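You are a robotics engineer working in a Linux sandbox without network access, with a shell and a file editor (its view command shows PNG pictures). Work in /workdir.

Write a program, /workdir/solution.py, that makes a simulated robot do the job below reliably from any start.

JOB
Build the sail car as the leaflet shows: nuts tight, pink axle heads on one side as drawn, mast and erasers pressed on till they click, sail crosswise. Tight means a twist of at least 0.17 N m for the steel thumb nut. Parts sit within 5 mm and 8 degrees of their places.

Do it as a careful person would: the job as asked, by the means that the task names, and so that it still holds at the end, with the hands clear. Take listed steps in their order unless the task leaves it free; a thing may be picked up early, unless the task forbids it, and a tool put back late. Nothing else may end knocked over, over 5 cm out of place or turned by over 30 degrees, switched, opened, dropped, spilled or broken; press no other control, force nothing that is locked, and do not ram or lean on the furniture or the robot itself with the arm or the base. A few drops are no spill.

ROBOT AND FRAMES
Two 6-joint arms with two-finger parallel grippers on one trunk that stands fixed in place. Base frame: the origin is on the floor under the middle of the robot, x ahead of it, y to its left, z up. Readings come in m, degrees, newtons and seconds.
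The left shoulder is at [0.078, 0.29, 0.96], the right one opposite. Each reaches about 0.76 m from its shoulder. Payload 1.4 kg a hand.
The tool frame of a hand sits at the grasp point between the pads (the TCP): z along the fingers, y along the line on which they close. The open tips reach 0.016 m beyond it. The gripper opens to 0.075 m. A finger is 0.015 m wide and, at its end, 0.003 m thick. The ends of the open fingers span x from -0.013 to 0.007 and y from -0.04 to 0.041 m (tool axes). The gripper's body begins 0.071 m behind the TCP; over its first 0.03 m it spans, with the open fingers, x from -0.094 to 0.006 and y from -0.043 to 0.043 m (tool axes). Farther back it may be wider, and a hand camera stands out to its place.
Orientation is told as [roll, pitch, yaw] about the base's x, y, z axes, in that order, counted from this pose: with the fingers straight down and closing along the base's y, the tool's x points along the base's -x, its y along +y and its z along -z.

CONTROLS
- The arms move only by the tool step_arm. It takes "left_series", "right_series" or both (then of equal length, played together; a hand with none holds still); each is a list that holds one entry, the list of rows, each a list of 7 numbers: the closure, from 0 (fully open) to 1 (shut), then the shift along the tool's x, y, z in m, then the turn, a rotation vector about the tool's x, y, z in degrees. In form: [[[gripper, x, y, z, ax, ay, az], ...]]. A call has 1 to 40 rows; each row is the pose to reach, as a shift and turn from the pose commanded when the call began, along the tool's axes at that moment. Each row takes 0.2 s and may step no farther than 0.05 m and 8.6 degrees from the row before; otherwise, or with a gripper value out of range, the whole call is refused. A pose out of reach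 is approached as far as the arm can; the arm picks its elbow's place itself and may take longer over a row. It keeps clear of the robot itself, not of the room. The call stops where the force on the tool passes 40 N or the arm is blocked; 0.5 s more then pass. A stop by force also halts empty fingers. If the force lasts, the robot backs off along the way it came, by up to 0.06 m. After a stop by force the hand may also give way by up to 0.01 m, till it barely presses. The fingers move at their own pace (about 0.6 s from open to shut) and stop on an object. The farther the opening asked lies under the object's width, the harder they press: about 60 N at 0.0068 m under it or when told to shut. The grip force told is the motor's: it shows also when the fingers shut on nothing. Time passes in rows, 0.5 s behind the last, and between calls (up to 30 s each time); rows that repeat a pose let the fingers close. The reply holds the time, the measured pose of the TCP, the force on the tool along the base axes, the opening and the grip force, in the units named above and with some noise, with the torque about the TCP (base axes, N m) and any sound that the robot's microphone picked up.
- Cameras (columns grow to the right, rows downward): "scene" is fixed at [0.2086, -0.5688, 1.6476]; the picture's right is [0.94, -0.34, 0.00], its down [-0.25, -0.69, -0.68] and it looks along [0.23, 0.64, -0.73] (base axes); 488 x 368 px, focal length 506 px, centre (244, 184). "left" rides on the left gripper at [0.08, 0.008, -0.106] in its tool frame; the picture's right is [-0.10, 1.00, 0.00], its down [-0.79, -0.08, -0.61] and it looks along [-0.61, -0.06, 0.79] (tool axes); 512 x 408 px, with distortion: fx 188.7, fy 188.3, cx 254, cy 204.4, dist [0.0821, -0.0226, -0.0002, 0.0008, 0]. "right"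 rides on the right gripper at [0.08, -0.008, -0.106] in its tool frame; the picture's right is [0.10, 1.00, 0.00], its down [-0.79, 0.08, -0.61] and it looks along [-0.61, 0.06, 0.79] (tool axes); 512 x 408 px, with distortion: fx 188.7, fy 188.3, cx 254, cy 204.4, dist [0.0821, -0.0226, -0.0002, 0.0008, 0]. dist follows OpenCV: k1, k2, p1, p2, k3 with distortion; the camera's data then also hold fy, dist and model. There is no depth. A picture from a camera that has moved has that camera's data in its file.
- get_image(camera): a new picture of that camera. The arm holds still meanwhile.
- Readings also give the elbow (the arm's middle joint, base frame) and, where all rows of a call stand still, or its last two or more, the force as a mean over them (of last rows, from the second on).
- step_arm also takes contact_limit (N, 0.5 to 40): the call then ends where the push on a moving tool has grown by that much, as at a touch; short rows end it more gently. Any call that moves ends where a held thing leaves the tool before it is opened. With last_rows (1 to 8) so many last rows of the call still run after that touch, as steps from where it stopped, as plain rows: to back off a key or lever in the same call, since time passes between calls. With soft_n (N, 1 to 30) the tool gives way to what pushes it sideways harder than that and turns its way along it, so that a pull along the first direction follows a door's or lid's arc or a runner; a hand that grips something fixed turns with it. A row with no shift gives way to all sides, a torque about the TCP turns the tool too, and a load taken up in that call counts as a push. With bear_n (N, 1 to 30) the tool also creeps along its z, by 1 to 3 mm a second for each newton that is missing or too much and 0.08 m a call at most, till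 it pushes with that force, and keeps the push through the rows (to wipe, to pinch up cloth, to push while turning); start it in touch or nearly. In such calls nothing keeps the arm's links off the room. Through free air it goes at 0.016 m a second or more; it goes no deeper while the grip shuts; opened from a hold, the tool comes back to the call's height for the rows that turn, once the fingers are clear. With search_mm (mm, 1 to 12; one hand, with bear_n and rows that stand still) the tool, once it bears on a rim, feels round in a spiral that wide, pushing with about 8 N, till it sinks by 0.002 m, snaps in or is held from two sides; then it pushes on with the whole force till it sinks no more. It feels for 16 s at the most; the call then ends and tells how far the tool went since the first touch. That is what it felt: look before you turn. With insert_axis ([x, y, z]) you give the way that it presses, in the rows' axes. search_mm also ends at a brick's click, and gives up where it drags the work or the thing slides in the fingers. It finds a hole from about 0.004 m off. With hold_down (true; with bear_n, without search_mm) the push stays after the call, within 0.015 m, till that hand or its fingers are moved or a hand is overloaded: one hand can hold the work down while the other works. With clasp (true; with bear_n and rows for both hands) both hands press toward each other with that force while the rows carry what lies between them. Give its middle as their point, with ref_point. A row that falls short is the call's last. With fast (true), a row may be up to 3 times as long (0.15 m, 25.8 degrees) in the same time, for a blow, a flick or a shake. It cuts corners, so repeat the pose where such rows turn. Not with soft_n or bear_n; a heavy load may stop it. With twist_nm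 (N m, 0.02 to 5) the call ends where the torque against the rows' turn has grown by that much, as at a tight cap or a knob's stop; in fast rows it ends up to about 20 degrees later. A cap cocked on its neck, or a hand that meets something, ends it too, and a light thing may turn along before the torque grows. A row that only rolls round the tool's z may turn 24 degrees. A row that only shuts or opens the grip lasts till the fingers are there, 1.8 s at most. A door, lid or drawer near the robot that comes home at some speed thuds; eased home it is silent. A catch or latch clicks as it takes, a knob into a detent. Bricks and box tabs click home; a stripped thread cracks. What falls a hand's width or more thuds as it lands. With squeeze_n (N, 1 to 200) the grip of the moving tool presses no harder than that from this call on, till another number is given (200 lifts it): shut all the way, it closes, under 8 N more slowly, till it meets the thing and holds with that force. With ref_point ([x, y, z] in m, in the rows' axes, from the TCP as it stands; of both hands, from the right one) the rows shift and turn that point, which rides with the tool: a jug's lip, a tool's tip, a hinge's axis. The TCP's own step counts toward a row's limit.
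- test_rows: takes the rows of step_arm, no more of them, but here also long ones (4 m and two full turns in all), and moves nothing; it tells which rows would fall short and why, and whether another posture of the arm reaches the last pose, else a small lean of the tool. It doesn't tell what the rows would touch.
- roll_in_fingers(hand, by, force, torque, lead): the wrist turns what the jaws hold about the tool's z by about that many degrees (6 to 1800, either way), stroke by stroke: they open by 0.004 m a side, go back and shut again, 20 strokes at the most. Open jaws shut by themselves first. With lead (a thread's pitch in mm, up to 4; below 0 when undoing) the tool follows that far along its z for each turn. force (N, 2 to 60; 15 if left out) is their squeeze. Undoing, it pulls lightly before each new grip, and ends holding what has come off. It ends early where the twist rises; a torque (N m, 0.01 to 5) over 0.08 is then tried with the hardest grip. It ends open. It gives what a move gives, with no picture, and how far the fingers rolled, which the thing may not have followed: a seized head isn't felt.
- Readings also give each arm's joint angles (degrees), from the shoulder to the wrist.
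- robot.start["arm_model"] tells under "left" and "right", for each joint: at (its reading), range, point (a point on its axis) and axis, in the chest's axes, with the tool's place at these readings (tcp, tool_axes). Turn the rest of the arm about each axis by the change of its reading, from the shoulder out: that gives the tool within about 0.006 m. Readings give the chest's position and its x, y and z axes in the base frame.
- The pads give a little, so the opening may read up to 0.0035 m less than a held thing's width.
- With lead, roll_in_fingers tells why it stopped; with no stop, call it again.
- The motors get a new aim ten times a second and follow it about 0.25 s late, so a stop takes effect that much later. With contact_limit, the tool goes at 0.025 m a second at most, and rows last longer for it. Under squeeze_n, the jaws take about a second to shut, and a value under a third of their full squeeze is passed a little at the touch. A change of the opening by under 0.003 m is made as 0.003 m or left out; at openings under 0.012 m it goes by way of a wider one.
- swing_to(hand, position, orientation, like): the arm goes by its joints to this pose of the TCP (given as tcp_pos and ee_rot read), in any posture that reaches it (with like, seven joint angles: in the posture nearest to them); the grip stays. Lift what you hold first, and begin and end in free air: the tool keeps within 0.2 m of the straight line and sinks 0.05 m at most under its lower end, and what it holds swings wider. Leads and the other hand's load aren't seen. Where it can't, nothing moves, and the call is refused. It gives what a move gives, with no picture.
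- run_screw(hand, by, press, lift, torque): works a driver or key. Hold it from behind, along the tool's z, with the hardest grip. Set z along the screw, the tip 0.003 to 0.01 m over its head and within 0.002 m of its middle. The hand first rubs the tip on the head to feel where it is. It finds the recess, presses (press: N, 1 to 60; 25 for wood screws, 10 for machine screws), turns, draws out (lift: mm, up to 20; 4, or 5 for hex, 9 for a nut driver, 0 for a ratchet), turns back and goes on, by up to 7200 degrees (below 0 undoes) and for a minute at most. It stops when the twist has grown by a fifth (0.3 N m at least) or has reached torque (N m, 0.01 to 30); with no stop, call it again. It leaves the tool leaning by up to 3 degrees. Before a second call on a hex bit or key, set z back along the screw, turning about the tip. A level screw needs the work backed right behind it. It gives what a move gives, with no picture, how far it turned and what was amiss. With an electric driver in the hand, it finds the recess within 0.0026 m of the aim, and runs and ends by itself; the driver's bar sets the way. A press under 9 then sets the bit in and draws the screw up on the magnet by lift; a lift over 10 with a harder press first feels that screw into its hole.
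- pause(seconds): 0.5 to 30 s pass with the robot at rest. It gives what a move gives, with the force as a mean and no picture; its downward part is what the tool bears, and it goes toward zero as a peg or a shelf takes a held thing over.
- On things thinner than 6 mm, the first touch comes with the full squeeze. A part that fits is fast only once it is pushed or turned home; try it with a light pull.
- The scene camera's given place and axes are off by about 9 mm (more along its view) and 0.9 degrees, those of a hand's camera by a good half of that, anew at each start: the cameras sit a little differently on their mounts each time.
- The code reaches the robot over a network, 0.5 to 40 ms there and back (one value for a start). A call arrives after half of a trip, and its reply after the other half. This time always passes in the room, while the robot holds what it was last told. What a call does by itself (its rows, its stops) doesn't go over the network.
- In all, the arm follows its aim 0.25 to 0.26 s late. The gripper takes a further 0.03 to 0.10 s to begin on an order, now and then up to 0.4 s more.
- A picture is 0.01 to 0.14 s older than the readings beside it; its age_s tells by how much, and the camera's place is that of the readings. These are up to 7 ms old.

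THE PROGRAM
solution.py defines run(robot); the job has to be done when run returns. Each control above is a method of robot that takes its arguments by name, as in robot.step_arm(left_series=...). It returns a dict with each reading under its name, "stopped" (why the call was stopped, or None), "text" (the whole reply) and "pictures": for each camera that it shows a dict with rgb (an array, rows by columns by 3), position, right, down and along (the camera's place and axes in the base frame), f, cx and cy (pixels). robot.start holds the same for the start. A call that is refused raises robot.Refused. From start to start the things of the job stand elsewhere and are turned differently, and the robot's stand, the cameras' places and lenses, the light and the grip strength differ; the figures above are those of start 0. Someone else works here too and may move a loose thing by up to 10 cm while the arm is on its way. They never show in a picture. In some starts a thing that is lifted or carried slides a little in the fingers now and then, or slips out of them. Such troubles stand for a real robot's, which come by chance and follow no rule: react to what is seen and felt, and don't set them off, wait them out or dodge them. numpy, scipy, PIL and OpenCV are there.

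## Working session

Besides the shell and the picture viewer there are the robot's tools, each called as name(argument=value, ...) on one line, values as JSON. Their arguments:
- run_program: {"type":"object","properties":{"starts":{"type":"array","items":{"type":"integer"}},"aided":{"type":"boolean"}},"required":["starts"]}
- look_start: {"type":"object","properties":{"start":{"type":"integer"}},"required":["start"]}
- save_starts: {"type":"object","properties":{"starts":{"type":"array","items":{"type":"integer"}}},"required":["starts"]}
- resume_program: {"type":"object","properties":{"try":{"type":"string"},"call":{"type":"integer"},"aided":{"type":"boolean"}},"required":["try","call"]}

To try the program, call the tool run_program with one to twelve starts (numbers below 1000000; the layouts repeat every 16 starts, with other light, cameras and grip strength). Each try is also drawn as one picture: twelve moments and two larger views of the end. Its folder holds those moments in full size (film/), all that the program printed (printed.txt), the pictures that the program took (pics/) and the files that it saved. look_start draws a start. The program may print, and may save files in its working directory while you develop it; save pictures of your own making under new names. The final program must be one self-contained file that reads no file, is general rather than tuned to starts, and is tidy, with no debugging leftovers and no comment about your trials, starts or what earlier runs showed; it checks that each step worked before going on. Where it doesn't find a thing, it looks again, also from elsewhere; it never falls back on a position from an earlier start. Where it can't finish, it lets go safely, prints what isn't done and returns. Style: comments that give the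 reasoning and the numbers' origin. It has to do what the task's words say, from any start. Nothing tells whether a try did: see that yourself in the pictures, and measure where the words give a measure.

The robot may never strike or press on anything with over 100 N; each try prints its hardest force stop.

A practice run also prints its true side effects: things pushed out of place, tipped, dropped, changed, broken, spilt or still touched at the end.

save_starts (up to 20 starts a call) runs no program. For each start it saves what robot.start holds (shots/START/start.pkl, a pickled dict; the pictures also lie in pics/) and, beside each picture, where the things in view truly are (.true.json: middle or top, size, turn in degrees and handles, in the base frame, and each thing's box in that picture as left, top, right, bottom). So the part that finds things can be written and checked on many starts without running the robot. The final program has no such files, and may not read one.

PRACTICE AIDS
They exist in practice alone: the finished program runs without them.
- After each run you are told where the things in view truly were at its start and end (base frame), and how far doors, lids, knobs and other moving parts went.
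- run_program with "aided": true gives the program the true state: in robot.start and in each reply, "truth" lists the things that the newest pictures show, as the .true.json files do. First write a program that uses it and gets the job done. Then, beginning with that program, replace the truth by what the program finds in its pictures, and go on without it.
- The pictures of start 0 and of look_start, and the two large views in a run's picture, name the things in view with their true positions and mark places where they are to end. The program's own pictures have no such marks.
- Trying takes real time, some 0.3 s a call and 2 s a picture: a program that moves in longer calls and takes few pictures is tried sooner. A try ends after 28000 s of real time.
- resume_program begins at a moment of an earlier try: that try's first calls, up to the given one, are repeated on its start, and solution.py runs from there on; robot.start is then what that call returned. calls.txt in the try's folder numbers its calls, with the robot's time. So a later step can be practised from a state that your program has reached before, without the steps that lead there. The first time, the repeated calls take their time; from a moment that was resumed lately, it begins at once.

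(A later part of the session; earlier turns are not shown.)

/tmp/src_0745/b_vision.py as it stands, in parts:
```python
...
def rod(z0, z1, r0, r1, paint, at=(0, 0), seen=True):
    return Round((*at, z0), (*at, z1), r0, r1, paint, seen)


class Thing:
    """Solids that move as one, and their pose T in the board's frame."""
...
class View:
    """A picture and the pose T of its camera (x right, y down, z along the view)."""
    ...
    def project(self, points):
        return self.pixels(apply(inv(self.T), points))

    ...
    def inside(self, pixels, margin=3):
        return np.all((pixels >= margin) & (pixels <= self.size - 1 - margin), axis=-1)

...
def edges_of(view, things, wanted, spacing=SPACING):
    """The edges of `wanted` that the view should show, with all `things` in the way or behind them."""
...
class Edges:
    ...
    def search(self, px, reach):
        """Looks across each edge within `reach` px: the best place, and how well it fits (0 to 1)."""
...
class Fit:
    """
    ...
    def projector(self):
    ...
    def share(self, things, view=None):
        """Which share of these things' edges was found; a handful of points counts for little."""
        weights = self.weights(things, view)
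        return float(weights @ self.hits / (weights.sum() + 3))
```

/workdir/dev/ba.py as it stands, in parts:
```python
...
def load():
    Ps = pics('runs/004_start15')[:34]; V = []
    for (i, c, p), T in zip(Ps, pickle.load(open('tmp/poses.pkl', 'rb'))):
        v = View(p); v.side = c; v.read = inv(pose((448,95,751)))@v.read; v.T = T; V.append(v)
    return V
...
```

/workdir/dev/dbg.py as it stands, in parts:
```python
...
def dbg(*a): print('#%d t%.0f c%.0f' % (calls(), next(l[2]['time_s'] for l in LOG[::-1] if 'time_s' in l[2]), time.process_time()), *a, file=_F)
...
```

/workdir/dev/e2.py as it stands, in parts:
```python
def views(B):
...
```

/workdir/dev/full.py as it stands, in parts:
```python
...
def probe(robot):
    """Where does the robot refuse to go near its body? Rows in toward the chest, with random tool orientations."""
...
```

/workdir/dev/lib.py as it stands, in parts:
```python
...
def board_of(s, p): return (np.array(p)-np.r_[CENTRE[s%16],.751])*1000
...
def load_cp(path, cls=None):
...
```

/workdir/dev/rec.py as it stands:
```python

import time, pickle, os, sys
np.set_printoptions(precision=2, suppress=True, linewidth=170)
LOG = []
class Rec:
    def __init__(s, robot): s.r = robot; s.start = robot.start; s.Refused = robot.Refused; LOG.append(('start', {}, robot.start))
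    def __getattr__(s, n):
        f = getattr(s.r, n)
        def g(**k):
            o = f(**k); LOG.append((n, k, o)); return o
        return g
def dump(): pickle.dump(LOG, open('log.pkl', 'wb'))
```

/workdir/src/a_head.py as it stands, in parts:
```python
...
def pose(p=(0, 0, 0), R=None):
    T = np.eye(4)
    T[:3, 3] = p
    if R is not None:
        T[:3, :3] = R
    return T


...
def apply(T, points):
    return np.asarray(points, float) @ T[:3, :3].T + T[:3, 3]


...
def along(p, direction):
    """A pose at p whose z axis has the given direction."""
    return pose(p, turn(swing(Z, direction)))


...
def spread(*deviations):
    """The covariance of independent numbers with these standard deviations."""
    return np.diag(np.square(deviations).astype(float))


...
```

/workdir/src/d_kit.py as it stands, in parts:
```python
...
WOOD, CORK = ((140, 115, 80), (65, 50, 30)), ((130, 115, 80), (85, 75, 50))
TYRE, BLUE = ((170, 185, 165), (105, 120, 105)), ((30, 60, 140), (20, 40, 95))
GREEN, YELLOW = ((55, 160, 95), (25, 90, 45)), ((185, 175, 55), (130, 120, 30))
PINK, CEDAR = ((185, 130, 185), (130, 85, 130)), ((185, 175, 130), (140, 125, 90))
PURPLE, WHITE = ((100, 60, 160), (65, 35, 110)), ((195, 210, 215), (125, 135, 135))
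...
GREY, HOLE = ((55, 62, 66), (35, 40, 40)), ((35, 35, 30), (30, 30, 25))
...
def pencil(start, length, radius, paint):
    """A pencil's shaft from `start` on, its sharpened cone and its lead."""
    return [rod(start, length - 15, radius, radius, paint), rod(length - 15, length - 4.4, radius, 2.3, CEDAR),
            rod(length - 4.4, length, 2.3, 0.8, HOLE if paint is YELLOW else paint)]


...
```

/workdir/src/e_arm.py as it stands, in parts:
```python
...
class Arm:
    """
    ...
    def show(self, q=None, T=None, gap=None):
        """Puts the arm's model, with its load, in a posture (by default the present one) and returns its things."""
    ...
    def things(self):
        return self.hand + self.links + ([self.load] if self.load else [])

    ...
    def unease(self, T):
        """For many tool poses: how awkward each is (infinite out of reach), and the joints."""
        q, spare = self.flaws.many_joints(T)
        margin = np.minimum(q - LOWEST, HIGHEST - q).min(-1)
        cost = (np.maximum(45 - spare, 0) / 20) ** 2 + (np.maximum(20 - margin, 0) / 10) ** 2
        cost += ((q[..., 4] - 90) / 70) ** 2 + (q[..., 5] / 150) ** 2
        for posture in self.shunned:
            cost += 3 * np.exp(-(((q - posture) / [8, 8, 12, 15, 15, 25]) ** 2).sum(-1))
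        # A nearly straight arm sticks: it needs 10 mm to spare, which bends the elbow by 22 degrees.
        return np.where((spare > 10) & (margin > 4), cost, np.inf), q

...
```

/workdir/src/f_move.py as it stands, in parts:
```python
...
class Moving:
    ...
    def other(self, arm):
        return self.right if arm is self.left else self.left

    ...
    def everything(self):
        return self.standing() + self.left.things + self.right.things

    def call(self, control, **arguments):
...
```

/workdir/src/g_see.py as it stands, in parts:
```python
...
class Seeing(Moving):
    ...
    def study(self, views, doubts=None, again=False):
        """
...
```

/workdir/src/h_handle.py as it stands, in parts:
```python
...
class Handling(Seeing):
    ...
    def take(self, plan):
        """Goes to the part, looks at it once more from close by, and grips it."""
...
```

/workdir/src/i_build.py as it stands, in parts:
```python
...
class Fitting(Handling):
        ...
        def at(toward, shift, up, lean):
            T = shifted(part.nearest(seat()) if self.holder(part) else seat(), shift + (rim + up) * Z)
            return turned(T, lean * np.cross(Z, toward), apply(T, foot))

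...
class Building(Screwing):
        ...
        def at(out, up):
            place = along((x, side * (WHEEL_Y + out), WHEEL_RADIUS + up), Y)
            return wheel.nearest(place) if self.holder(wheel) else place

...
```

```bash
cd /workdir; cat dev/mock.py; cat dev/lib.py; cat dev/t13.py; cat dev/tools.py; cat mk.sh
```

```text
"""Kinematic dry run: perfect arm, no pictures."""
exec(open('/workdir/dev/lib.py').read())
class R:
    class Refused(Exception): pass
    def __init__(s, n): s.start = pickle.load(open(f'/workdir/shots/{n}/start.pkl', 'rb'))
def true_pose(n, t, part):
    c = board_of(n, t['centre'])
    if part.name == 'nut':
        if t['tilt'] < 5 or t['tilt'] > 175:
            return along(c, -Z if n == 13 and c[2] < 0 else Z)
        return pose(c, spin(1, -t['tilt']))
    yaw = CAPYAW[n]; d = np.array([np.cos(np.radians(yaw)), np.sin(np.radians(yaw)), 0])
    if n == 13: d = unit(d - 0.35 * Z)
    return along(c - 18.5 * d, d)
CAPYAW = [169, -24, 65, -29, 159, 3, 20, 162, 158, 156, -32, -7, 90, 14, 121, 73]
class Mock(Building):
    t = 0
    def send(s, series, **o):
        s.t += 0.5 + 0.2 * max(map(len, series.values()))
        for arm, aims in series.items():
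            arm.aim = arm.q = aims[-1]
            arm.gap = max(arm.opening, s.width) if arm.opening < s.width else arm.opening
            arm.refresh()
    width = 0
    def look(s, arms, doubts=None): return {k: True for k in list(arms) + list(doubts or {})}
    def scan(s, arms, part, *a): return {part: 1}
    def survey(s): pass
    def seek(s, part): pass
    def press(s, arm, place, way, backing=None):
        print('    press deg/N', np.abs(arm.strain(arm.q, way, arm.hold[:3, 3])).max().round(2), backing is not None and np.abs(s.left.strain(s.left.q, way, s.left.hold[:3, 3])).max().round(2))
        arm.load.fast = True
    def lean(s, pushes):
        for arm, rows in pushes.items(): s.glide(arm, s.tool_for(arm, shifted(rows[-1][0], -4 * Z * (rows[-1][1][2] == -3))))
    def tighten(s, *a): return 0.4
    def best_stroke(s, nut):
        o = super().best_stroke(nut); s.width = 23.6; print('    stroke', o[0].name, o[1], o[2][0] - o[2][-1]); return o
    def take(s, plan):
        s.width = plan.width
        p = plan.part
        if VERBOSE: print('    %s %s cost %.1f src z%s dst z%s at %s q%s' % (p.name, plan.arm.name, plan.cost, np.round((p.T @ plan.like @ plan.grasp)[:3, 2], 2), np.round((plan.places[-1] @ plan.grasp)[:3, 2], 2), np.round(plan.places[-1][:3, 3]), np.round(plan.arm.flaws.joints(plan.places[-1] @ plan.grasp))), 'g', np.round(plan.grasp[:3, 3]))
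        super().take(plan)
def mock(n):
    c = Mock(R(n))
    for a in c.arms:
        a.flaws.chest = inv(pose(np.r_[CENTRE[n], .751] * 1000)) @ a.chest; a.q = a.aim = PARKED; a.refresh()
    for part, t in zip(c.nuts + [c.cap], truth(n, 'nut') + truth(n, 'orange')):
        part.T = true_pose(n, t, part); part.known = part.sure = True
    return c
VERBOSE = True
if __name__ == '__main__':
    only = sys.argv[2].split(',') if len(sys.argv) > 2 else None
    for n in eval(sys.argv[1]):
        c = mock(n); print('LAYOUT', n, CENTRE[n])
        for name, done, step in c.steps():
            if done: continue
            t0, s0 = time.process_time(), c.t
            VERBOSE = not only or any(w in name for w in only)
            try: step()
            except Trouble as t:
                print('  FAIL', name, t)
                for a in c.arms: a.load = None; a.q = a.aim = PARKED; a.refresh()
            if VERBOSE: print('  %s cpu %.1f sim %.0f' % (name, time.process_time() - t0, c.t - s0))
        print('total cpu %.0f sim %.0f' % (time.process_time(), c.t))
import glob, pickle, sys, time
for _f in sorted(glob.glob('/workdir/src/[a-i]_*.py')): exec(compile(open(_f).read(), _f, 'exec'))
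np.set_printoptions(precision=2, suppress=True, linewidth=170)
CENTRE={0:(.498,.095),2:(.498,.095),3:(.498,.095),12:(.498,.095),1:(.498,.045),7:(.498,.045),9:(.498,.045),10:(.498,.045),4:(.498,-.005),11:(.498,-.005),5:(.448,.045),6:(.448,.095),13:(.448,.095),15:(.448,.095),8:(.448,-.005),14:(.448,.145)}
import json
def truth(s, name):
    out=[]
    for cam in ('scene','left','right'):
        for t in json.load(open(f'/workdir/shots/{s%16}/pics/000_{cam}.true.json'))['things']:
            if name in t['name'] and not any(np.allclose(t['centre'],o['centre'],atol=0.002) for o in out): out.append(t)
    return out
def board_of(s, p): return (np.array(p)-np.r_[CENTRE[s%16],.751])*1000
def runviews(run):
    log=pickle.load(open(f'{run}/log.pkl','rb'))
    ps=[o['pictures'][k['camera']] for n,k,o in log if n=='get_image'][-4:]
    out=[]
    for p,(n,T,A) in zip(ps,pickle.load(open(f'{run}/views.pkl','rb'))):
        v=View(p); v.T=T; out.append((n,v,A))
    return out
def load_cp(path, cls=None):
    st = pickle.load(open('/workdir/' + path, 'rb'))
    class R:
        class Refused(Exception): pass
        start = st['start']
    c = (cls or Building)(R()); c.chassis.T = st['chassis']
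    for p, d in zip(c.parts, st['parts']): p.__dict__.update(d)
    for a, d in zip(c.arms, st['arms']):
        a.flaws.__dict__.update(d.pop('flaws')); n = d.pop('load'); a.__dict__.update(d)
        a.load = None if n is None else c.parts[n]; a.refresh()
    return c
import sys; sys.argv=sys.argv[:1]; __name__='x'
exec(open('/workdir/dev/mock.py').read())
c=mock(14); VERBOSE=False
for name,done,step in c.steps():
    if done or 'nut' in name: continue
    try: step()
    except Trouble as t:
        print(name,t); break
r,l=c.right,c.left
print(r.q,l.q, l.T, c.room(r,r.q,50), r.load)
far=c.wheels[2]
plan=c.match(None,[Stay(r,far,[far.T,far.T],None)])
T=backed_off(far.T@plan.like@plan.grasp,35); q=r.flaws.joints(T); print(plan.cost,q,T,c.room(r,q,50), c.room(r,q,50,alone=True))
for s in np.linspace(0,1,11): print(s, c.room(r,r.q+s*(q-r.q),50),c.room(r,r.q+s*(q-r.q),50,alone=True))
def edit(path, *pairs):
    s=open(path).read()
    for a,b in pairs:
        assert s.count(a)==1,(path,s.count(a),a)
        s=s.replace(a,b)
    open(path,'w').write(s)
def between(path, a, b, new):
    s=open(path).read(); i=s.index(a); j=s.index(b,i) if b else len(s)
    open(path,'w').write(s[:i]+new+s[j:])
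#!/bin/bash
# usage: mk.sh [dev files...]  -> solution.py
cd /workdir; cat src/[a-i]_*.py dev/rec.py dev/dbg.py "$@" > solution.py; python -m py_compile solution.py
```

```bash
cd /workdir; grep -n "TAKE\|hunt\|STEP" runs/020_start34/dbg.txt | cut -c1-190 | sed -n '1,8p;14,40p'; echo; sed -n '/STEP 14/,/STEP 15/p' runs/020_start34/dbg.txt | grep -v "short\|home" | cut -c1-250; head -20 runs/020_start37/dbg.txt | cut -c1-200
```

```text
1:#0 t0 c0 === STEP 0 finding the kit go 0
3:#4 t4 c3 hunt mast eraser True 0.85 [ 53.4 -79.3   8.3] [ 0.48  0.88 -0.  ] False
4:#4 t4 c4 hunt nut True 0.79 [-159.6  -78.4   -1.2] [-0.59 -0.07  0.8 ] False
5:#4 t4 c5 hunt nut True 0.74 [-138.1  -31.8    7.1] [-0.  0.  1.] False
9:#7 t11 c5 === STEP 1 the deck go 0
11:#10 t16 c7 hunt nut True 0.83 [-160.   -78.2   -1.4] [-0.47 -0.08  0.88] True
13:#12 t18 c8 hunt nut True 0.89 [-138.1  -31.8    7. ] [ 0. -0.  1.] True
15:#14 t23 c10 hunt mast eraser True 0.79 [ 53.3 -78.3   8.3] [ 0.41  0.91 -0.  ] False
132:#151 t302 c17 === STEP 13 the mast go 0
133:#151 t302 c18 TAKE mast right cost 6.9 z src [ 0.72  0.26 -0.64] dst [ 0.59  0.48 -0.64] at [102.6  -1.2  17. ] g [-3.2  0.  81.6] q [37. 65. 47. 17. 87. -6.]
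155:#177 t337 c19 === STEP 14 the sail go 0
156:#177 t337 c20 TAKE sail right cost 3.3 z src [ 0.26  0.72 -0.64] dst [ 0.59  0.49 -0.64] at [ 120. -275.    0.] g [-2.1 -5.7 75. ] q [  7.  46.  88.   1.  66. -28.]
163:#191 t355 c22 TAKE sail right cost 3.3 z src [ 0.6   0.71 -0.36] dst [ 0.18  0.92 -0.34] at [102.1  -2.4  77.7] g [-1.3 -7.6 72.6] q [ 26.  63.  50.   7.  42. -29.]
186:#221 t386 c23 === STEP 14 the sail go 1
188:#224 t393 c31 hunt sail True 0.86 [102.7  -1.8 115.2] [ 0.01 -0.    1.  ] True
189:#224 t393 c31 TAKE sail right cost 1.7 z src [0.09 0.99 0.09] dst [0.09 0.99 0.09] at [102.2  -2.4  77.7] g [ 0.  -8.5 69. ] q [ 23.  73.  60. -54.  29.   4.]
202:#240 t418 c32 === STEP 15 the sail crosswise go 0
203:#240 t418 c32 TAKE sail right cost 2.1 z src [ 0.11  0.99 -0.01] dst [ 0.02  1.   -0.  ] at [102.2  -2.4  77.7] g [ 0.  -8.5 69.7] q [ 23.  72.  54. -37.  24.  -5.]
214:#251 t429 c33 === STEP 16 the mast eraser go 0
217:#252 t429 c35 === STEP 16 the mast eraser go 1
220:#253 t429 c37 === STEP 16 the mast eraser go 2
223:#254 t429 c39 === STEP 16 the mast eraser go 3

#177 t337 c19 === STEP 14 the sail go 0
#177 t337 c20 TAKE sail right cost 3.3 z src [ 0.26  0.72 -0.64] dst [ 0.59  0.49 -0.64] at [ 120. -275.    0.] g [-2.1 -5.7 75. ] q [  7.  46.  88.   1.  66. -28.]
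#179 t342 c21 L27 r 0.77 n1862 x[-3.1 -0.8  1.1  0.3 -0.1 -0.4] | sail 0.86 n243 x[-0.1  0.   0.   0.   0.   0.3] p[ 119.9 -275.     0. ] z[0. 0. 1.]
#186 t349 c21   grip right 0 10 gap 15.7
#189 t353 c22   grip right 32.5 gap 32.5
#191 t355 c22 L28 r 0.73 n1414 x[ 0.6  0.6  1.3 -0.2  0.3  0.1] | sail 0.85 n177 x[ 1.   0.5  0.5 -0.7  0.7 -0.2] p[ 120.4 -275.     0.5] z[0.01 0.01 1.  ]
#191 t355 c22 TAKE sail right cost 3.3 z src [ 0.6   0.71 -0.36] dst [ 0.18  0.92 -0.34] at [102.1  -2.4  77.7] g [-1.3 -7.6 72.6] q [ 26.  63.  50.   7.  42. -29.]
#193 t357 c22 L29 r 0.76 n1055 x[ 0.3 -0.6  1.1 -0.1  0.   0. ] | sail 0.86 n187 x[ 0.1 -0.1  0.  -0.1 -0.1 -0.2] p[ 120.6 -275.2    0.5] z[0.01 0.01 1.  ]
#200 t364 c22   grip right 0 10 gap 15.1
#203 t368 c22 L30 r 0.88 n411 x[ 0.5 -0.4  0.1  0.1  0.   0. ] | sail 0.69 n155 x[ 0.3  0.6 -0.3  0.4  0.3  1.4] p[ 99.9  -1.3 190.4] z[0.02 0.   1.  ] | mast 0.90 n69 x[ 0.1 -0.1  0.   0.   0.1  0. ] p[102.1  -2.5  17.7] z[0. 0. 1.]
#203 t368 c23 L31 r 0.88 n483 x[ 0.1 -0.1  0.   0.   0.   0. ] | sail 0.25 n256 x[13.2  0.5 -4.9 -0.6 25.4 -2.6] p[ 82.5 -35.9 187.4] z[0.2  0.39 0.9 ]
#215 t381 c23    TRUTH sail [104  -1 115] y-115.0 t1 | board [0 0 8] y-90.0 t0
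#218 t385 c23   grip right 32.5 gap 32.8
#220 t386 c23 L32 r 0.84 n767 x[ 0.6  1.3  0.5 -0.1  0.1  0.1] | sail 0.31 n228 x[-0.1 -0.1  0.4 -0.1 -0.1  0.3] p[102.2  -2.6  78.2] z[0. 0. 1.]
#220 t386 c23 L33 r 0.81 n791 x[0.  0.3 0.2 0.  0.  0. ] | sail 0.33 n250 x[ 0.1  0.1 -0.1  5.  -0.7  0. ] p[102.8   1.   77.8] z[-0.01 -0.09  1.  ]
#220 t386 c23 !!! Trouble the sail has not stayed in its place confirm<swivel<fit_sail<attempt<go<build
#221 t386 c23    TRUTH sail [103  -1 115] y-95.0 t0
#221 t386 c23 === STEP 14 the sail go 1
#224 t393 c23 L34 l 0.69 n1103 x[-0.8  0.8 -0.6  0.  -0.2  0. ]
#224 t393 c31 hunt sail True 0.86 [102.7  -1.8 115.2] [ 0.01 -0.    1.  ] True
#224 t393 c31 TAKE sail right cost 1.7 z src [0.09 0.99 0.09] dst [0.09 0.99 0.09] at [102.2  -2.4  77.7] g [ 0.  -8.5 69. ] q [ 23.  73.  60. -54.  29.   4.]
#227 t408 c31 L35 r 0.00 n205 x[0.1 0.4 0.  0.  0.  0. ] | sail 0.69 n150 x[ 0.1  0.   0.  -0.3 -0.3 -1. ] p[102.7  -2.   77.7] z[0.   0.01 1.  ]
#227 t408 c31 L36 r 0.00 n223 x[ 0.3 -0.1 -0.1  0.   0.   0. ] | sail 0.54 n102 x[-0.9  1.1  0.6  0.9 -0.3  2.1] p[101.9  -0.3  78.3] z[ 0.   -0.01  1.  ]
#234 t415 c31   grip right 0 10 gap 14.5
#235 t415 c31    TRUTH sail [103  -1 115] y-95.0 t0 | board [0 0 8] y-90.0 t0
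#237 t417 c31   grip right 32.5 gap 32.5
#239 t418 c31 L37 r 0.50 n288 x[ 1.1  1.2 -0.4 -0.1  0.2  0. ] | sail 0.45 n133 x[ 1.1 -0.3  0.6 -0.2 -0.1 -0.1] p[103.4  -2.8  78.3] z[0.   0.01 1.  ]
#239 t418 c32 L38 r 0.42 n288 x[0.1 0.1 0.  0.  0.  0. ] | sail 0.39 n254 x[ 0.4 -1.2  0.1  2.2 -0.2 -3.6] p[103.9  -2.6  78.4] z[ 0.   -0.03  1.  ]
#240 t418 c32    TRUTH sail [102  -1 115] y-95.0 t0
#240 t418 c32 checkpoint 14
#240 t418 c32 === STEP 15 the sail crosswise go 0
#0 t0 c1 === STEP 0 finding the kit go 0
#4 t3 c1 L1 l 0.88 n2857 x[15.1  1.7 -3.2  0.5 -3.8 -0.6]
#4 t3 c3 hunt mast eraser True 0.90 [-87.1 -72.6   8.3] [ 1.    0.04 -0.  ] False
#4 t3 c4 hunt nut True 0.91 [-145.  -115.9    7. ] [0. 0. 1.] False
#4 t3 c5 hunt nut False 0.59
#4 t3 c7 !!! NoWay no place from which the right hand sees it watch<survey<attempt<go<build<run
#5 t3 c7    TRUTH 
#5 t3 c7 === STEP 0 finding the kit go 1
#9 t13 c7 L2 l 0.82 n1658 x[ 1.3  2.2  1.  -0.2  0.  -0.2]
#9 t13 c8 hunt nut True 0.74 [-160.1   97.1   -1.2] [-0.66  0.    0.75] False
#9 t13 c10 !!! NoWay no place from which the right hand sees it watch<survey<attempt<go<build<run
#10 t13 c10    TRUTH 
#10 t13 c10 === STEP 0 finding the kit go 2
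#14 t19 c10 L3 l 0.84 n1854 x[ 0.8 -0.1  1.2 -0.1  0.   0. ]
#14 t19 c11 !!! NoWay no place from which the right hand sees it watch<survey<attempt<go<build<run
#15 t19 c11    TRUTH 
#15 t19 c11 === STEP 0 finding the kit go 3
#19 t23 c12 L4 l 0.82 n1674 x[ 0.6 -2.   1.1  0.1  0.2  0.4]
#19 t23 c13 !!! NoWay no place from which the right hand sees it watch<survey<attempt<go<build<run
#20 t23 c13    TRUTH 
```

```bash
cd /workdir; cat > dev/bench.py <<'E'
exec(open('/workdir/dev/lib.py').read())
def at_call(run, cp, n, log=None):
    """The state of a checkpoint with the arms as at call n, and the view taken by that call."""
    c = load_cp(f'runs/{run}/cp_{cp}.pkl'); log = log or pickle.load(open(f'/workdir/runs/{run}/log.pkl', 'rb'))
    last = next(o for name, k, o in log[n::-1] if name != 'get_image')
    for a in c.arms: a.take(last)
    name, k, o = log[n]; arm = c.left if k['camera'] == 'left' else c.right
    v = View(o['pictures'][arm.name]); v.T = arm.T @ arm.mount
    return c, arm, v, o.get('truth')
FITS = []
Seeing.note = lambda self, fit, *a: FITS.append(fit)
def zoom(fit, part, size=500, margin=12):
    v = fit.views[0]; e = fit.sets[0]; own = e.source == fit.things.index(part)
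    px = fit.projector()(fit.x)[0] if False else v.project(e.points)
    lo, hi = px[own].min(0) - margin, px[own].max(0) + margin; z = size / (hi - lo).max()
    im = cv2.warpAffine(v.rgb, np.array([[z, 0, -z * lo[0]], [0, z, -z * lo[1]]]), (size, size), flags=cv2.INTER_CUBIC).clip(0, 255).astype(np.uint8)
    for p, n, h, w in zip(px[own], e.normal[own], fit.hits[:len(e)][own], e.plain[own]):
        q = (p - lo) * z; cv2.circle(im, tuple(np.rint(q).astype(int)), 1 + int(3 * w), (0, 255, 0) if h else (255, 0, 0), -1)
    return im[..., ::-1]
E
cat > dev/t20.py <<'E'
exec(open('/workdir/dev/bench.py').read())
ims = []
for run, cp, n, get in (('020_start46', 10, 259, lambda c: c.axles[0]), ('020_start32', 10, 254, lambda c: c.axles[0]), ('020_start46', 10, 250, lambda c: c.hubs[1]),
                        ('020_start46', 10, 284, lambda c: c.hubs[1]), ('020_start46', 9, 176, lambda c: c.wheels[2]), ('020_start34', 14, 220, lambda c: c.sail)):
    c, arm, v, tr = at_call(run, cp, n); part = get(c)
    if n == 284: part.T = along((-58.5, -60.7, 26.2), -Y); part.stored = False
    for k in range(2):
        seen = c.study({arm: v}, {part: spread(1.5, 1.5, 1.5, 1, 1, 1)}); v.T = arm.T @ arm.mount
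    print(run, part.name, c.shares[part], part.p)
    ims.append(zoom(FITS[-1], part))
cv2.imwrite('tmp/a.png', np.vstack([np.hstack(ims[:3]), np.hstack(ims[3:])]))
E
timeout 200 python dev/t20.py
```

```text
020_start46 axle 0.4454584100266664 [-58.19  72.41  25.76]
020_start32 axle 0.4049639289298856 [-57.88  70.83  26.03]
020_start46 hub eraser 0.7349621521819326 [  50.38 -251.75    8.37]
020_start46 hub eraser 0.8564666021522409 [-59.07 -60.95  26.09]
020_start46 wheel 0.5173532441391961 [ 57.98 -47.46  25.09]
020_start34 sail 0.5342421161660554 [103.65  -2.26  78.09]
```

View /workdir/tmp/a.png

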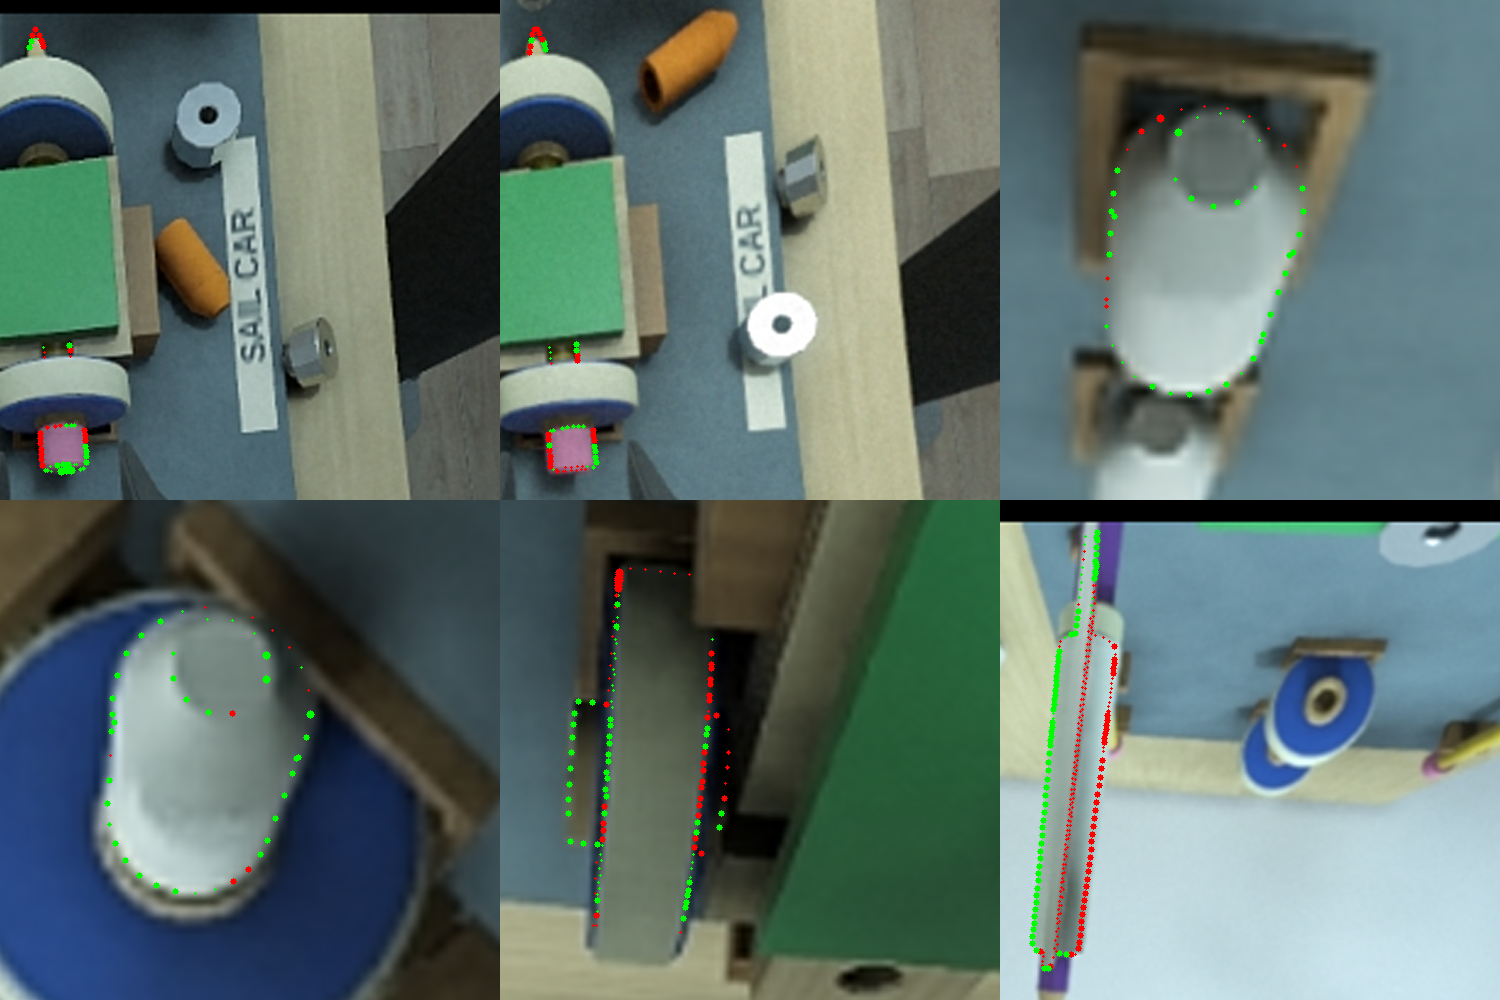

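```bash
cd /workdir; cat > dev/t21.py <<'E'
exec(open('/workdir/dev/bench.py').read())
import re
cases = []
for s in (32, 33, 36, 40, 46):
    run = '020_start%d' % s; log = pickle.load(open(f'/workdir/runs/{run}/log.pkl', 'rb'))
    cps = [(int(m[1]), m[2]) for m in re.finditer(r'#(\d+) t\d+ c\d+ checkpoint (\d+)', open(f'runs/{run}/dbg.txt').read())]
    for n, (name, k, o) in enumerate(log):
        if name == 'get_image' and k['camera'] != 'scene' and log[n - 1][0] != 'get_image':
            after = [cp for at, cp in cps if at >= n]; before = [cp for at, cp in cps if at < n]
            if not before or int(before[-1]) < 4 or n > 290: continue
            c, arm, v, tr = at_call(run, before[-1], n, log)
            if arm.gap < 18 or c.other(arm).gap < 18: continue
            if not c.study({arm: v})[arm]: continue
            v.T = arm.T @ arm.mount
            for part in c.wheels + c.axles + c.hubs:
                t = [t for t in o.get('truth', []) if np.linalg.norm(board_of(s, t['centre']) - part.centre) < 3]
                head = part.at(7)
                if t and np.linalg.norm(head - v.T[:3, 3]) < 190 and v.inside(v.project(head), 25):
                    cases.append((part.name, v, [copy.copy(x) for x in c.everything() if x is not part], part.T))
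    print(s, collections.Counter(c[0] for c in cases), flush=True)
for name, v, things, T in cases: v.known_slopes = {}
pickle.dump(cases, open('tmp/cases.pkl', 'wb'))
E
timeout 500 python dev/t21.py; ls -la tmp/cases.pkl
```

```text
32 Counter({'wheel': 9, 'axle': 4, 'hub eraser': 1})
33 Counter({'wheel': 15, 'axle': 6, 'hub eraser': 4})
36 Counter({'wheel': 19, 'hub eraser': 11, 'axle': 8})
40 Counter({'wheel': 22, 'hub eraser': 18, 'axle': 10})
46 Counter({'wheel': 28, 'hub eraser': 20, 'axle': 14})
-rw-r--r-- 1 agent agent 442560574 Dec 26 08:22 tmp/cases.pkl
```

```bash
cd /workdir; cat > dev/t22.py <<'E'
exec(open('/workdir/dev/lib.py').read())
cases = pickle.load(open('tmp/cases.pkl', 'rb'))
def wheel(t, d, rd, h, rh, R): return [rod(-t, t, R, R, TYRE), rod(-d, d, rd, rd, BLUE), rod(-h, h, rh, rh, CORK), rod(-h - 0.05, h + 0.05, 6.3, 6.3, HOLE)]
def axle(r, l, c, rs, L): return [rod(0, c, r - c, r, PINK), rod(c, l, r, r, PINK)] + pencil(l, L, rs, YELLOW)
def hub(r, l, L, rt): return [rod(0, l, r, r, WHITE), rod(l, L, r, rt, WHITE), rod(-0.05, 1, 6.6, 6.6, 0.55 * np.array(WHITE))]
def score(name, solids, step):
    out = []
    for n, v, things, T in [c for c in cases if c[0] == name][::step]:
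        part = Thing(name, solids, T)
        fit = Fit([v], things + [part], [part], {part: (pose(part.centre), spread(1, 1, 0.5, 0.5, 0.5, 0.5))}, {})
        if fit.sets:
            e = fit.sets[0]; px = v.project(e.points); e = edges_of(v, fit.things, [part]); px = v.project(e.points)
            found, f = e.search(px, 2); gap = ((found - px) * e.normal).sum(1)
            out.append((((f > 0.3) * np.exp(-0.5 * (gap / 0.5) ** 2) * e.plain).sum() / (e.plain.sum() + 3), fit.share([part])))
    return np.mean(out, 0)
for name, make, x, d, step in (('axle', axle, [8.3, 14, 0.3, 4.85, 159], [0.4, 0.7, 0.6, 0.3, 1], 2), ('wheel', wheel, [5.9, 6, 24.7, 10.8, 9.3, 25.5], [0.5, 0.7, 0.7, 0.4, 0.3, 0.3], 4), ('hub eraser', hub, [8.3, 28.5, 37, 3.8], [0.3, 1, 0.5, 0.4], 3)):
    x, d = np.array(x), np.array(d); best = score(name, make(*x), step); print(name, x, best, flush=True)
    for it in range(3):
        for i in range(len(x)):
            for s in (-1, 1):
                while True:
                    y = x.copy(); y[i] += s * d[i]
                    if y[i] <= 0.05: break
                    sc = score(name, make(*y), step)
                    if sc[0] <= best[0]: break
                    x, best = y, sc
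        d = d / 1.7; print(name, x, best, flush=True)
E
timeout 570 python dev/t22.py
```

```text
axle [  8.3   14.     0.3    4.85 159.  ] [0.58 0.74]
axle [  8.7   14.     0.9    5.45 157.  ] [0.67 0.85]
axle [  8.7   14.     0.55   5.45 157.  ] [0.68 0.86]
axle [  8.7   14.     0.55   5.35 157.  ] [0.68 0.86]
wheel [ 5.9  6.  24.7 10.8  9.3 25.5] [0.63 0.72]
wheel [ 5.9  6.  24.7 11.6  9.  25.5] [0.66 0.73]
wheel [ 5.9   6.   25.11 11.6   9.18 25.68] [0.67 0.75]
wheel [ 5.9   6.   25.11 11.46  9.07 25.68] [0.68 0.76]
hub eraser [ 8.3 28.5 37.   3.8] [0.67 0.74]
hub eraser [ 8.3 28.5 36.5  3.8] [0.67 0.74]
hub eraser [ 8.3  28.5  36.79  3.8 ] [0.67 0.74]
hub eraser [ 8.2  28.85 36.79  3.8 ] [0.68 0.73]
```

```bash
cd /workdir; python - <<'E'
s=open('dev/t22.py').read(); s=s[:s.index("for name, make")]
s+='''
for x in ([5.9,6,25.1,11.4,9.1,25.6],[5.9,7,23,11.4,9.1,25.6],[5.9,7,24,11.4,9.1,25.6],[5.5,7,24,11.4,9.1,25.6],[5,7,24,11.4,9.1,25.6],[5,7,23,11.4,9.1,25.6],[5.9,7,22,11.4,9.1,25.6],[5.5,7,22,11.4,9.1,25.6]): print(x, score('wheel', wheel(*x), 3), flush=True)
def axle2(rs, cone, lead, rl, rt, L=159): return [rod(0, 14, 8.7, 8.7, PINK), rod(14, L - cone, rs, rs, YELLOW), rod(L - cone, L - lead, rs, rl, CEDAR), rod(L - lead, L, rl, rt, HOLE)]
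for x in ([5.35,15,4.4,2.3,.8],[5.2,15,4.4,2.3,.8],[5.2,17,5,2,.6],[5.2,17,4.4,1.7,.5],[5.2,15,4.4,1.7,.5],[5.2,19,6,2,.5],[5.2,17,6,2.3,.5]): print(x, score('axle', axle2(*x), 1), flush=True)
'''
open('dev/t23.py','w').write(s)
E
timeout 500 python dev/t23.py; python - <<'E'
import json
for t in json.load(open('/workdir/shots/0/pics/000_scene.true.json'))['things']: print(t['name'], t.get('size'))
E
```

```text
[5.9, 6, 25.1, 11.4, 9.1, 25.6] [0.58 0.69]
[5.9, 7, 23, 11.4, 9.1, 25.6] [0.46 0.6 ]
[5.9, 7, 24, 11.4, 9.1, 25.6] [0.49 0.63]
[5.5, 7, 24, 11.4, 9.1, 25.6] [0.47 0.6 ]
[5, 7, 24, 11.4, 9.1, 25.6] [0.39 0.5 ]
[5, 7, 23, 11.4, 9.1, 25.6] [0.4  0.51]
[5.9, 7, 22, 11.4, 9.1, 25.6] [0.44 0.56]
[5.5, 7, 22, 11.4, 9.1, 25.6] [0.39 0.52]
[5.35, 15, 4.4, 2.3, 0.8] [0.58 0.75]
[5.2, 15, 4.4, 2.3, 0.8] [0.57 0.74]
[5.2, 17, 5, 2, 0.6] [0.56 0.73]
[5.2, 17, 4.4, 1.7, 0.5] [0.56 0.73]
[5.2, 15, 4.4, 1.7, 0.5] [0.57 0.74]
[5.2, 19, 6, 2, 0.5] [0.56 0.73]
[5.2, 17, 6, 2.3, 0.5] [0.56 0.74]
yellow axle pencil [0.017, 0.017, 0.16]
blue car wheel [0.051, 0.051, 0.022]
blue car wheel [0.051, 0.051, 0.022]
yellow axle pencil [0.017, 0.017, 0.16]
blue car wheel [0.051, 0.051, 0.022]
blue car wheel [0.051, 0.051, 0.022]
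green car deck [0.056, 0.16, 0.008]
striped card sail [0.091, 0.015, 0.075]
white hub eraser [0.016, 0.016, 0.037]
white hub eraser [0.016, 0.016, 0.037]
steel thumb nut [0.024, 0.024, 0.014]
steel thumb nut [0.024, 0.024, 0.014]
purple mast pencil [0.016, 0.016, 0.162]
orange mast eraser [0.016, 0.016, 0.037]
car chassis [0.07, 0.205, 0.038]
sail car kit board [0.7, 0.3, 0.037]
```

```bash
cd /workdir; cat > dev/t24.py <<'E'
exec(open('/workdir/dev/lib.py').read())
for run in ('020_start40', '020_start45'):
    log = pickle.load(open(f'runs/{run}/log.pkl', 'rb'))
    for n, (name, k, o) in enumerate(log):
        if 'out of reach' in o['text']:
            print(run, n, name, list(k), [l[:330] for l in o['text'].splitlines() if not l.startswith(('left_', 'right_', 'chest', 'time_s', 'truth'))], o['left_joint angles'], o['right_joint angles'])
P = pickle.load(open('runs/020_start35/probe.pkl', 'rb'))
import re
kinds = collections.Counter(re.sub(r'[-\d.]+', '#', l)[:200] for _, _, t in P for l in t.splitlines())
for k, v in kinds.most_common(14): print(v, k)
E
timeout 100 python dev/t24.py; sed -n 262,280p runs/020_start40/dbg.txt | cut -c1-200
```

```text
020_start40 306 step_arm ['right_series', 'left_series'] ['left hand out of reach, approached as far as the arm can: row 6 (row 6: the arm would meet the other arm; short by 0.013 m and 3.0 degrees)', 'right hand out of reach, approached as far as the arm can: row 6 (row 6: the arm would meet the other arm; short by 0.011 m and 2.0 degrees)', "left joints allow a turn about the tool's z of: [0.0, 0.0]", "right joints allow a turn about the tool's z of: [0.0, 0.0]"] [32.9, 27.1, 0.0, 139.7, -30.7, 69.5, -58.1] [44.1, 25.4, 0.0, 128.3, -3.5, 98.8, -51.1]
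020_start40 309 step_arm ['left_series'] ['left hand out of reach, approached as far as the arm can: row 3 (row 3: the arm would meet the other arm; short by 0.013 m and 0.0 degrees)', "left joints allow a turn about the tool's z of: [0.0, 0.0]"] [32.7, 25.1, 0.0, 140.6, -30.1, 68.4, -58.7] [44.0, 25.4, 0.0, 128.3, -3.4, 98.8, -51.1]
020_start40 310 step_arm ['left_series'] ['left hand out of reach, approached as far as the arm can: row 2 (row 2: the arm would meet the other arm; short by 0.011 m and 0.0 degrees)', "left joints allow a turn about the tool's z of: [0.0, 0.0]"] [32.6, 24.4, 0.0, 140.8, -29.7, 68.0, -59.0] [44.0, 25.4, 0.0, 128.2, -3.3, 98.8, -51.1]
020_start40 311 step_arm ['left_series'] ['left hand out of reach, approached as far as the arm can: row 1 (row 1: the arm would meet the other arm; short by 0.004 m and 0.0 degrees)', "left joints allow a turn about the tool's z of: [0.0, 0.0]"] [32.7, 24.4, 0.0, 140.8, -29.7, 68.1, -59.0] [44.0, 25.4, 0.0, 128.2, -3.3, 98.8, -51.1]
020_start45 155 step_arm ['left_series'] ["left hand out of reach, approached as far as the arm can: row 2 (row 2: the arm would meet the robot's body; short by 0.003 m and 0.0 degrees)", "left joints allow a turn about the tool's z of: [0.0, -30.0]"] [54.7, 28.3, 0.0, 132.4, 21.6, 145.6, 82.5] [-0.2, -0.4, 0.0, 100.6, 74.5, 90.2, 0.1]
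116 every row is in reach
31 left hand would fall short: row #, #, # (row #: the arm would meet the robot's body; short by # m and # degrees; no clear posture reaches the last pose from here; it does with the tool turned by [#, #
30 left hand would fall short: row # (row #: the arm would meet the robot's body; short by # m and # degrees; no clear posture reaches the last pose from here; it does with the tool turned by [#, #, #] d
25 right hand would fall short: row #, # (row #: the arm would meet the robot's body; short by # m and # degrees; no clear posture reaches the last pose from here; it does with the tool turned by [#, #, 
22 left hand would fall short: row #, # (row #: the arm would meet the robot's body; short by # m and # degrees; no clear posture reaches the last pose from here; it does with the tool turned by [#, #, #
22 right hand would fall short: row # (row #: the arm would meet the robot's body; short by # m and # degrees; no clear posture reaches the last pose from here; it does with the tool turned by [#, #, #] 
17 right hand would fall short: row #, #, #, #, #, #, #, #, # (row #: the arm would meet the robot's body; short by # m and # degrees; no clear posture reaches the last pose from here)
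15 right hand would fall short: row #, #, #, # (row #: the arm would meet the robot's body; short by # m and # degrees; no clear posture reaches the last pose from here; it does with the tool turned by [
14 right hand would fall short: row #, # (row #: joint # at its end (# is at the shoulder); short by # m and # degrees; no clear posture reaches the last pose from here; it does with the tool turned by [
14 left hand would fall short: row #, # (row #: joint # at its end (# is at the shoulder); short by # m and # degrees; no clear posture reaches the last pose from here; it does with the tool turned by [#
14 left hand would fall short: row #, #, #, # (row #: the arm would meet the robot's body; short by # m and # degrees; no clear posture reaches the last pose from here)
12 right hand would fall short: row # (row #: joint # at its end (# is at the shoulder); short by # m and # degrees; no clear posture reaches the last pose from here; it does with the tool turned by [#, 
12 left hand would fall short: row #, #, #, # (row #: the arm would meet the robot's body; short by # m and # degrees; no clear posture reaches the last pose from here; it does with the tool turned by [#
12 left hand would fall short: row #, #, # (row #: joint # at its end (# is at the shoulder); short by # m and # degrees; no clear posture reaches the last pose from here; it does with the tool turned by
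#297 t357 c43   home [-0.2  0.  -0.9] [-0.2  0.   0. ]
#298 t359 c43   short r 21.8 [ -1.6 -21.8  -1.2] [0.  0.2 0. ] lag [ 0.2  0.2 -0.7  0.7  0.4  0.3] gap 15.4
#298 t359 c43   short r 21.8 [ -1.6 -21.8  -1.2] [0.  0.2 0. ] lag [ 0.2  0.2 -0.7  0.7  0.4  0.3] gap 15.4
#299 t360 c43   short r 14.2 [ -1.3 -14.2   0.3] [0.1 0.1 0.1] lag [ 0.2  0.5 -0.6  0.6  0.4  0.3] gap 15.4
#300 t361 c43   short r 7.9 [ 0.  -7.9 -0.6] [ 0.1 -0.1  0.1] lag [ 0.4  0.3 -0.8  1.1  0.5  0.5] gap 15.4
#301 t362 c43   short r 2.7 [ 0.  -2.7 -0.7] [-0.5  0.1 -0.2] lag [ 0.3  0.2 -0.3  0.2  0.   0.3] gap 15.4
#302 t363 c43   short r -3.0 [ 0.   3.  -0.2] [ 0.  -0.1 -0.2] lag [ 0.   0.1 -0.3  0.2 -0.4  0. ] gap 15.4
#303 t363 c43    TRUTH pencil [-57   6  26] y-22.0 t89 | pencil [59 -5 26] y0.0 t90 | eraser [-60 -79  28] y-3.0 t89
#304 t364 c43   grip right 0 35.0 gap 15.2
#304 t364 c43   short r -3.0 [ 0.   3.  -0.1] [ 0.  -0.1 -0.1] lag [ 0.   0.2 -0.3  0.2 -0.3  0.1] gap 15.2
#304 t364 c43   short l -0.1 [-0.1 -0.1 -0.1] [0. 0. 0.] lag [ 0.3 -0.1 -0.4 -1.2 -1.2 -0.1] gap 17.4
#305 t368 c43   short r -5.3 [1.1 5.3 0.4] [ 0.4 -0.2  0.2] lag [ 0.1 -0.2 -0.2  0.  -0.4  0. ] gap 15.2
#305 t368 c43   short l -0.7 [ 0.1 -0.7  0.3] [ 0.1  0.2 -0.1] lag [ 0.2  0.1 -0.1 -1.  -0.7  0. ] gap 17.4
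#306 t369 c43    said ['left hand out of reach, approached as far as the arm can: row 6 (row 6: the arm would meet the other arm; short by 0.013 m and 3.0 degrees)', 'right hand out of reach, approach
#306 t369 c43 !!! NoWay it found no way there; nothing moved call<g<anchor<send<lean<press
#306 t369 c43 !!! NoWay it found no way there; nothing moved call<g<anchor<send<lean<press
#306 t369 c43 !!! Trouble a pose was out of reach send<lean<press<g<g<snap
#307 t369 c43    TRUTH pencil [-58   9  26] y-5.0 t90 | pencil [59 -5 26] y0.0 t90 | eraser [  50 -190    8] y90.0 t90 | eraser [-59 -76  29] y-1.0 t90
#308 t370 c43   grip left 34.5 gap 34.3
```

```bash
cd /workdir; cat > dev/t25.py <<'E'
exec(open('/workdir/dev/lib.py').read())
import re
from scipy.optimize import minimize
P = pickle.load(open('runs/020_start35/probe.pkl', 'rb'))
start = pickle.load(open('shots/3/start.pkl', 'rb')); arms = {1: Arm('left', start), -1: Arm('right', start)}
for a in arms.values(): a.flaws.chest = np.eye(4)
edge, free, lim = [], [], []
for side, aims, text in P:
    m = re.search(r'\(row (\d+): ([^;]*); short by ([\d.]+) m', text)
    k = int(m[1]) - 1 if m else len(aims)
    if m and 'joint' in m[2]: lim.append((m[2][:8], np.round(aims[k - 1][int(m[2][6]) - 1 - (int(m[2][6]) > 3)]), np.round(aims[k][int(m[2][6]) - 1 - (int(m[2][6]) > 3)])))
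    def pts(q): return np.vstack([apply(t.T, t.wire) for t in arms[side].show(q, None, 75)[:5]]) * [1, side, 1]
    if m and 'body' in m[2] and k > 8:
        f = np.clip(1 - float(m[3]) / 0.01, 0, 1); edge.append(pts(aims[k - 1] + f * (aims[k] - aims[k - 1])))
    elif k > 8: free.append(pts(aims[k - 1]))
print(len(edge), len(free), collections.Counter(re.search(r'\(row (\d+): ([^;]*);', t)[2] for _, _, t in P if '(row' in t))
for j in sorted(set(l[0] for l in lim)): print(j, sorted(set((float(l[1]), float(l[2])) for l in lim if l[0] == j))[:40:4])
def dist(p, x):
    d = np.maximum(np.c_[p[:, 0] - x[0], np.abs(p[:, 1]) - x[1], np.maximum(p[:, 2] - x[2], x[3] - p[:, 2])], -1e9)
    return d.max(1).min()
for x in ([170, 430, -65, -110],):
    d = np.array([dist(p, x) for p in edge]); print(x, np.percentile(d, [0, 5, 25, 50, 75, 95, 100]), np.percentile([dist(p, x) for p in free], [0, 5, 25]))
r = minimize(lambda x: np.mean(np.abs([dist(p, x) for p in edge])) + np.mean(np.maximum(0, [-dist(p, x) for p in free])), [180, 430, -30, -110], method='Nelder-Mead', options=dict(maxfev=400, initial_simplex=np.array([180, 430, -30, -110]) + np.vstack([np.zeros(4), 40 * np.eye(4)])))
d = np.array([dist(p, r.x) for p in edge]); print(r.x, np.percentile(d, [0, 5, 25, 50, 75, 95, 100]), np.percentile([dist(p, r.x) for p in free], [0, 5, 25]))
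import matplotlib; matplotlib.use('Agg'); import matplotlib.pyplot as plt
f, ax = plt.subplots(1, 2, figsize=(14, 6)); A = np.vstack(edge + free)[::3]; A = A[A[:, 0] < 260]
ax[0].plot(A[:, 0], A[:, 2], ',k'); ax[1].plot(A[:, 1], A[:, 0], ',k'); ax[0].grid(); ax[1].grid(); plt.savefig('tmp/a.png', dpi=80)
E
timeout 500 python dev/t25.py
```

```text
469 208 Counter({"the arm would meet the robot's body": 469, 'joint 6 at its end (1 is at the shoulder)': 56, 'joint 3 at its end (1 is at the shoulder)': 20, 'the arm would meet the other arm': 19, 'joint 4 at its end (1 is at the shoulder)': 13, 'joint 3, 4 at its end (1 is at the shoulder)': 4, 'joint 3, 6 at its end (1 is at the shoulder)': 2, 'the arm is stretched': 1})
joint 3  [(174.0, 176.0), (176.0, 177.0)]
joint 3, [(173.0, 175.0)]
joint 4  [(42.0, 35.0), (122.0, 123.0), (158.0, 160.0)]
joint 6  [(15.0, 16.0), (30.0, 31.0), (45.0, 39.0), (62.0, 62.0), (78.0, 78.0), (88.0, 88.0), (95.0, 96.0), (112.0, 113.0), (121.0, 122.0), (128.0, 129.0)]
[170, 430, -65, -110] [-22.5  -22.3  -15.54  -7.45   1.9   18.94  42.26] [-22.49 -22.39 -10.79]
[ 268.14  503.72 -123.95 -124.04] [-0.04 -0.04 -0.02  0.02  0.09  0.34  3.23] [-0.04 -0.03  0.  ]Traceback (most recent call last):
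  File "/workdir/dev/t25.py", line 25, in <module>
    import matplotlib; matplotlib.use('Agg'); import matplotlib.pyplot as plt
    ^^^^^^^^^^^^^^^^^
ModuleNotFoundError: No module named 'matplotlib'
```

```bash
cd /workdir; python - <<'E'
s=open('dev/t25.py').read(); s=s[:s.index("print(len(edge)")]
s=s.replace("edge.append(pts(aims[k - 1] + f * (aims[k] - aims[k - 1])))","edge.append(pts(aims[k - 1] + f * (aims[k] - aims[k - 1]))); Q.append((side, aims[k - 1] + f * (aims[k] - aims[k - 1])))").replace("edge, free, lim = [], [], []","edge, free, lim, Q = [], [], [], []").replace("[:5]","[:3]")
s+='''
pickle.dump((edge, free, Q), open('tmp/edge.pkl', 'wb'))
A = np.vstack(edge + free); im = np.full((700, 1500, 3), 255, np.uint8)
def draw(u, v, x0, ur, vr):
    for t in range(ur[0], ur[1], 50): cv2.line(im, (x0 + t - ur[0], 0), (x0 + t - ur[0], 700), (200, 220, 200)); cv2.putText(im, str(t), (x0 + t - ur[0], 695), 0, 0.4, (0, 0, 200))
    for t in range(vr[0], vr[1], 50): cv2.line(im, (x0, vr[1] - t), (x0 + ur[1] - ur[0], vr[1] - t), (200, 220, 200)); cv2.putText(im, str(t), (x0, vr[1] - t), 0, 0.4, (0, 0, 200))
    k = (u > ur[0]) & (u < ur[1]) & (v > vr[0]) & (v < vr[1]); im[(vr[1] - v[k]).astype(int), (x0 + u[k] - ur[0]).astype(int)] = 0
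draw(A[:, 0], A[:, 2], 0, (0, 450), (-400, 250)); B = A[A[:, 2] < -100]; draw(B[:, 1], B[:, 0], 500, (-300, 650), (-100, 550))
cv2.imwrite('tmp/a.png', im)
'''
open('dev/t26.py','w').write(s)
E
timeout 500 python dev/t26.py
```

```text
(no output)
```

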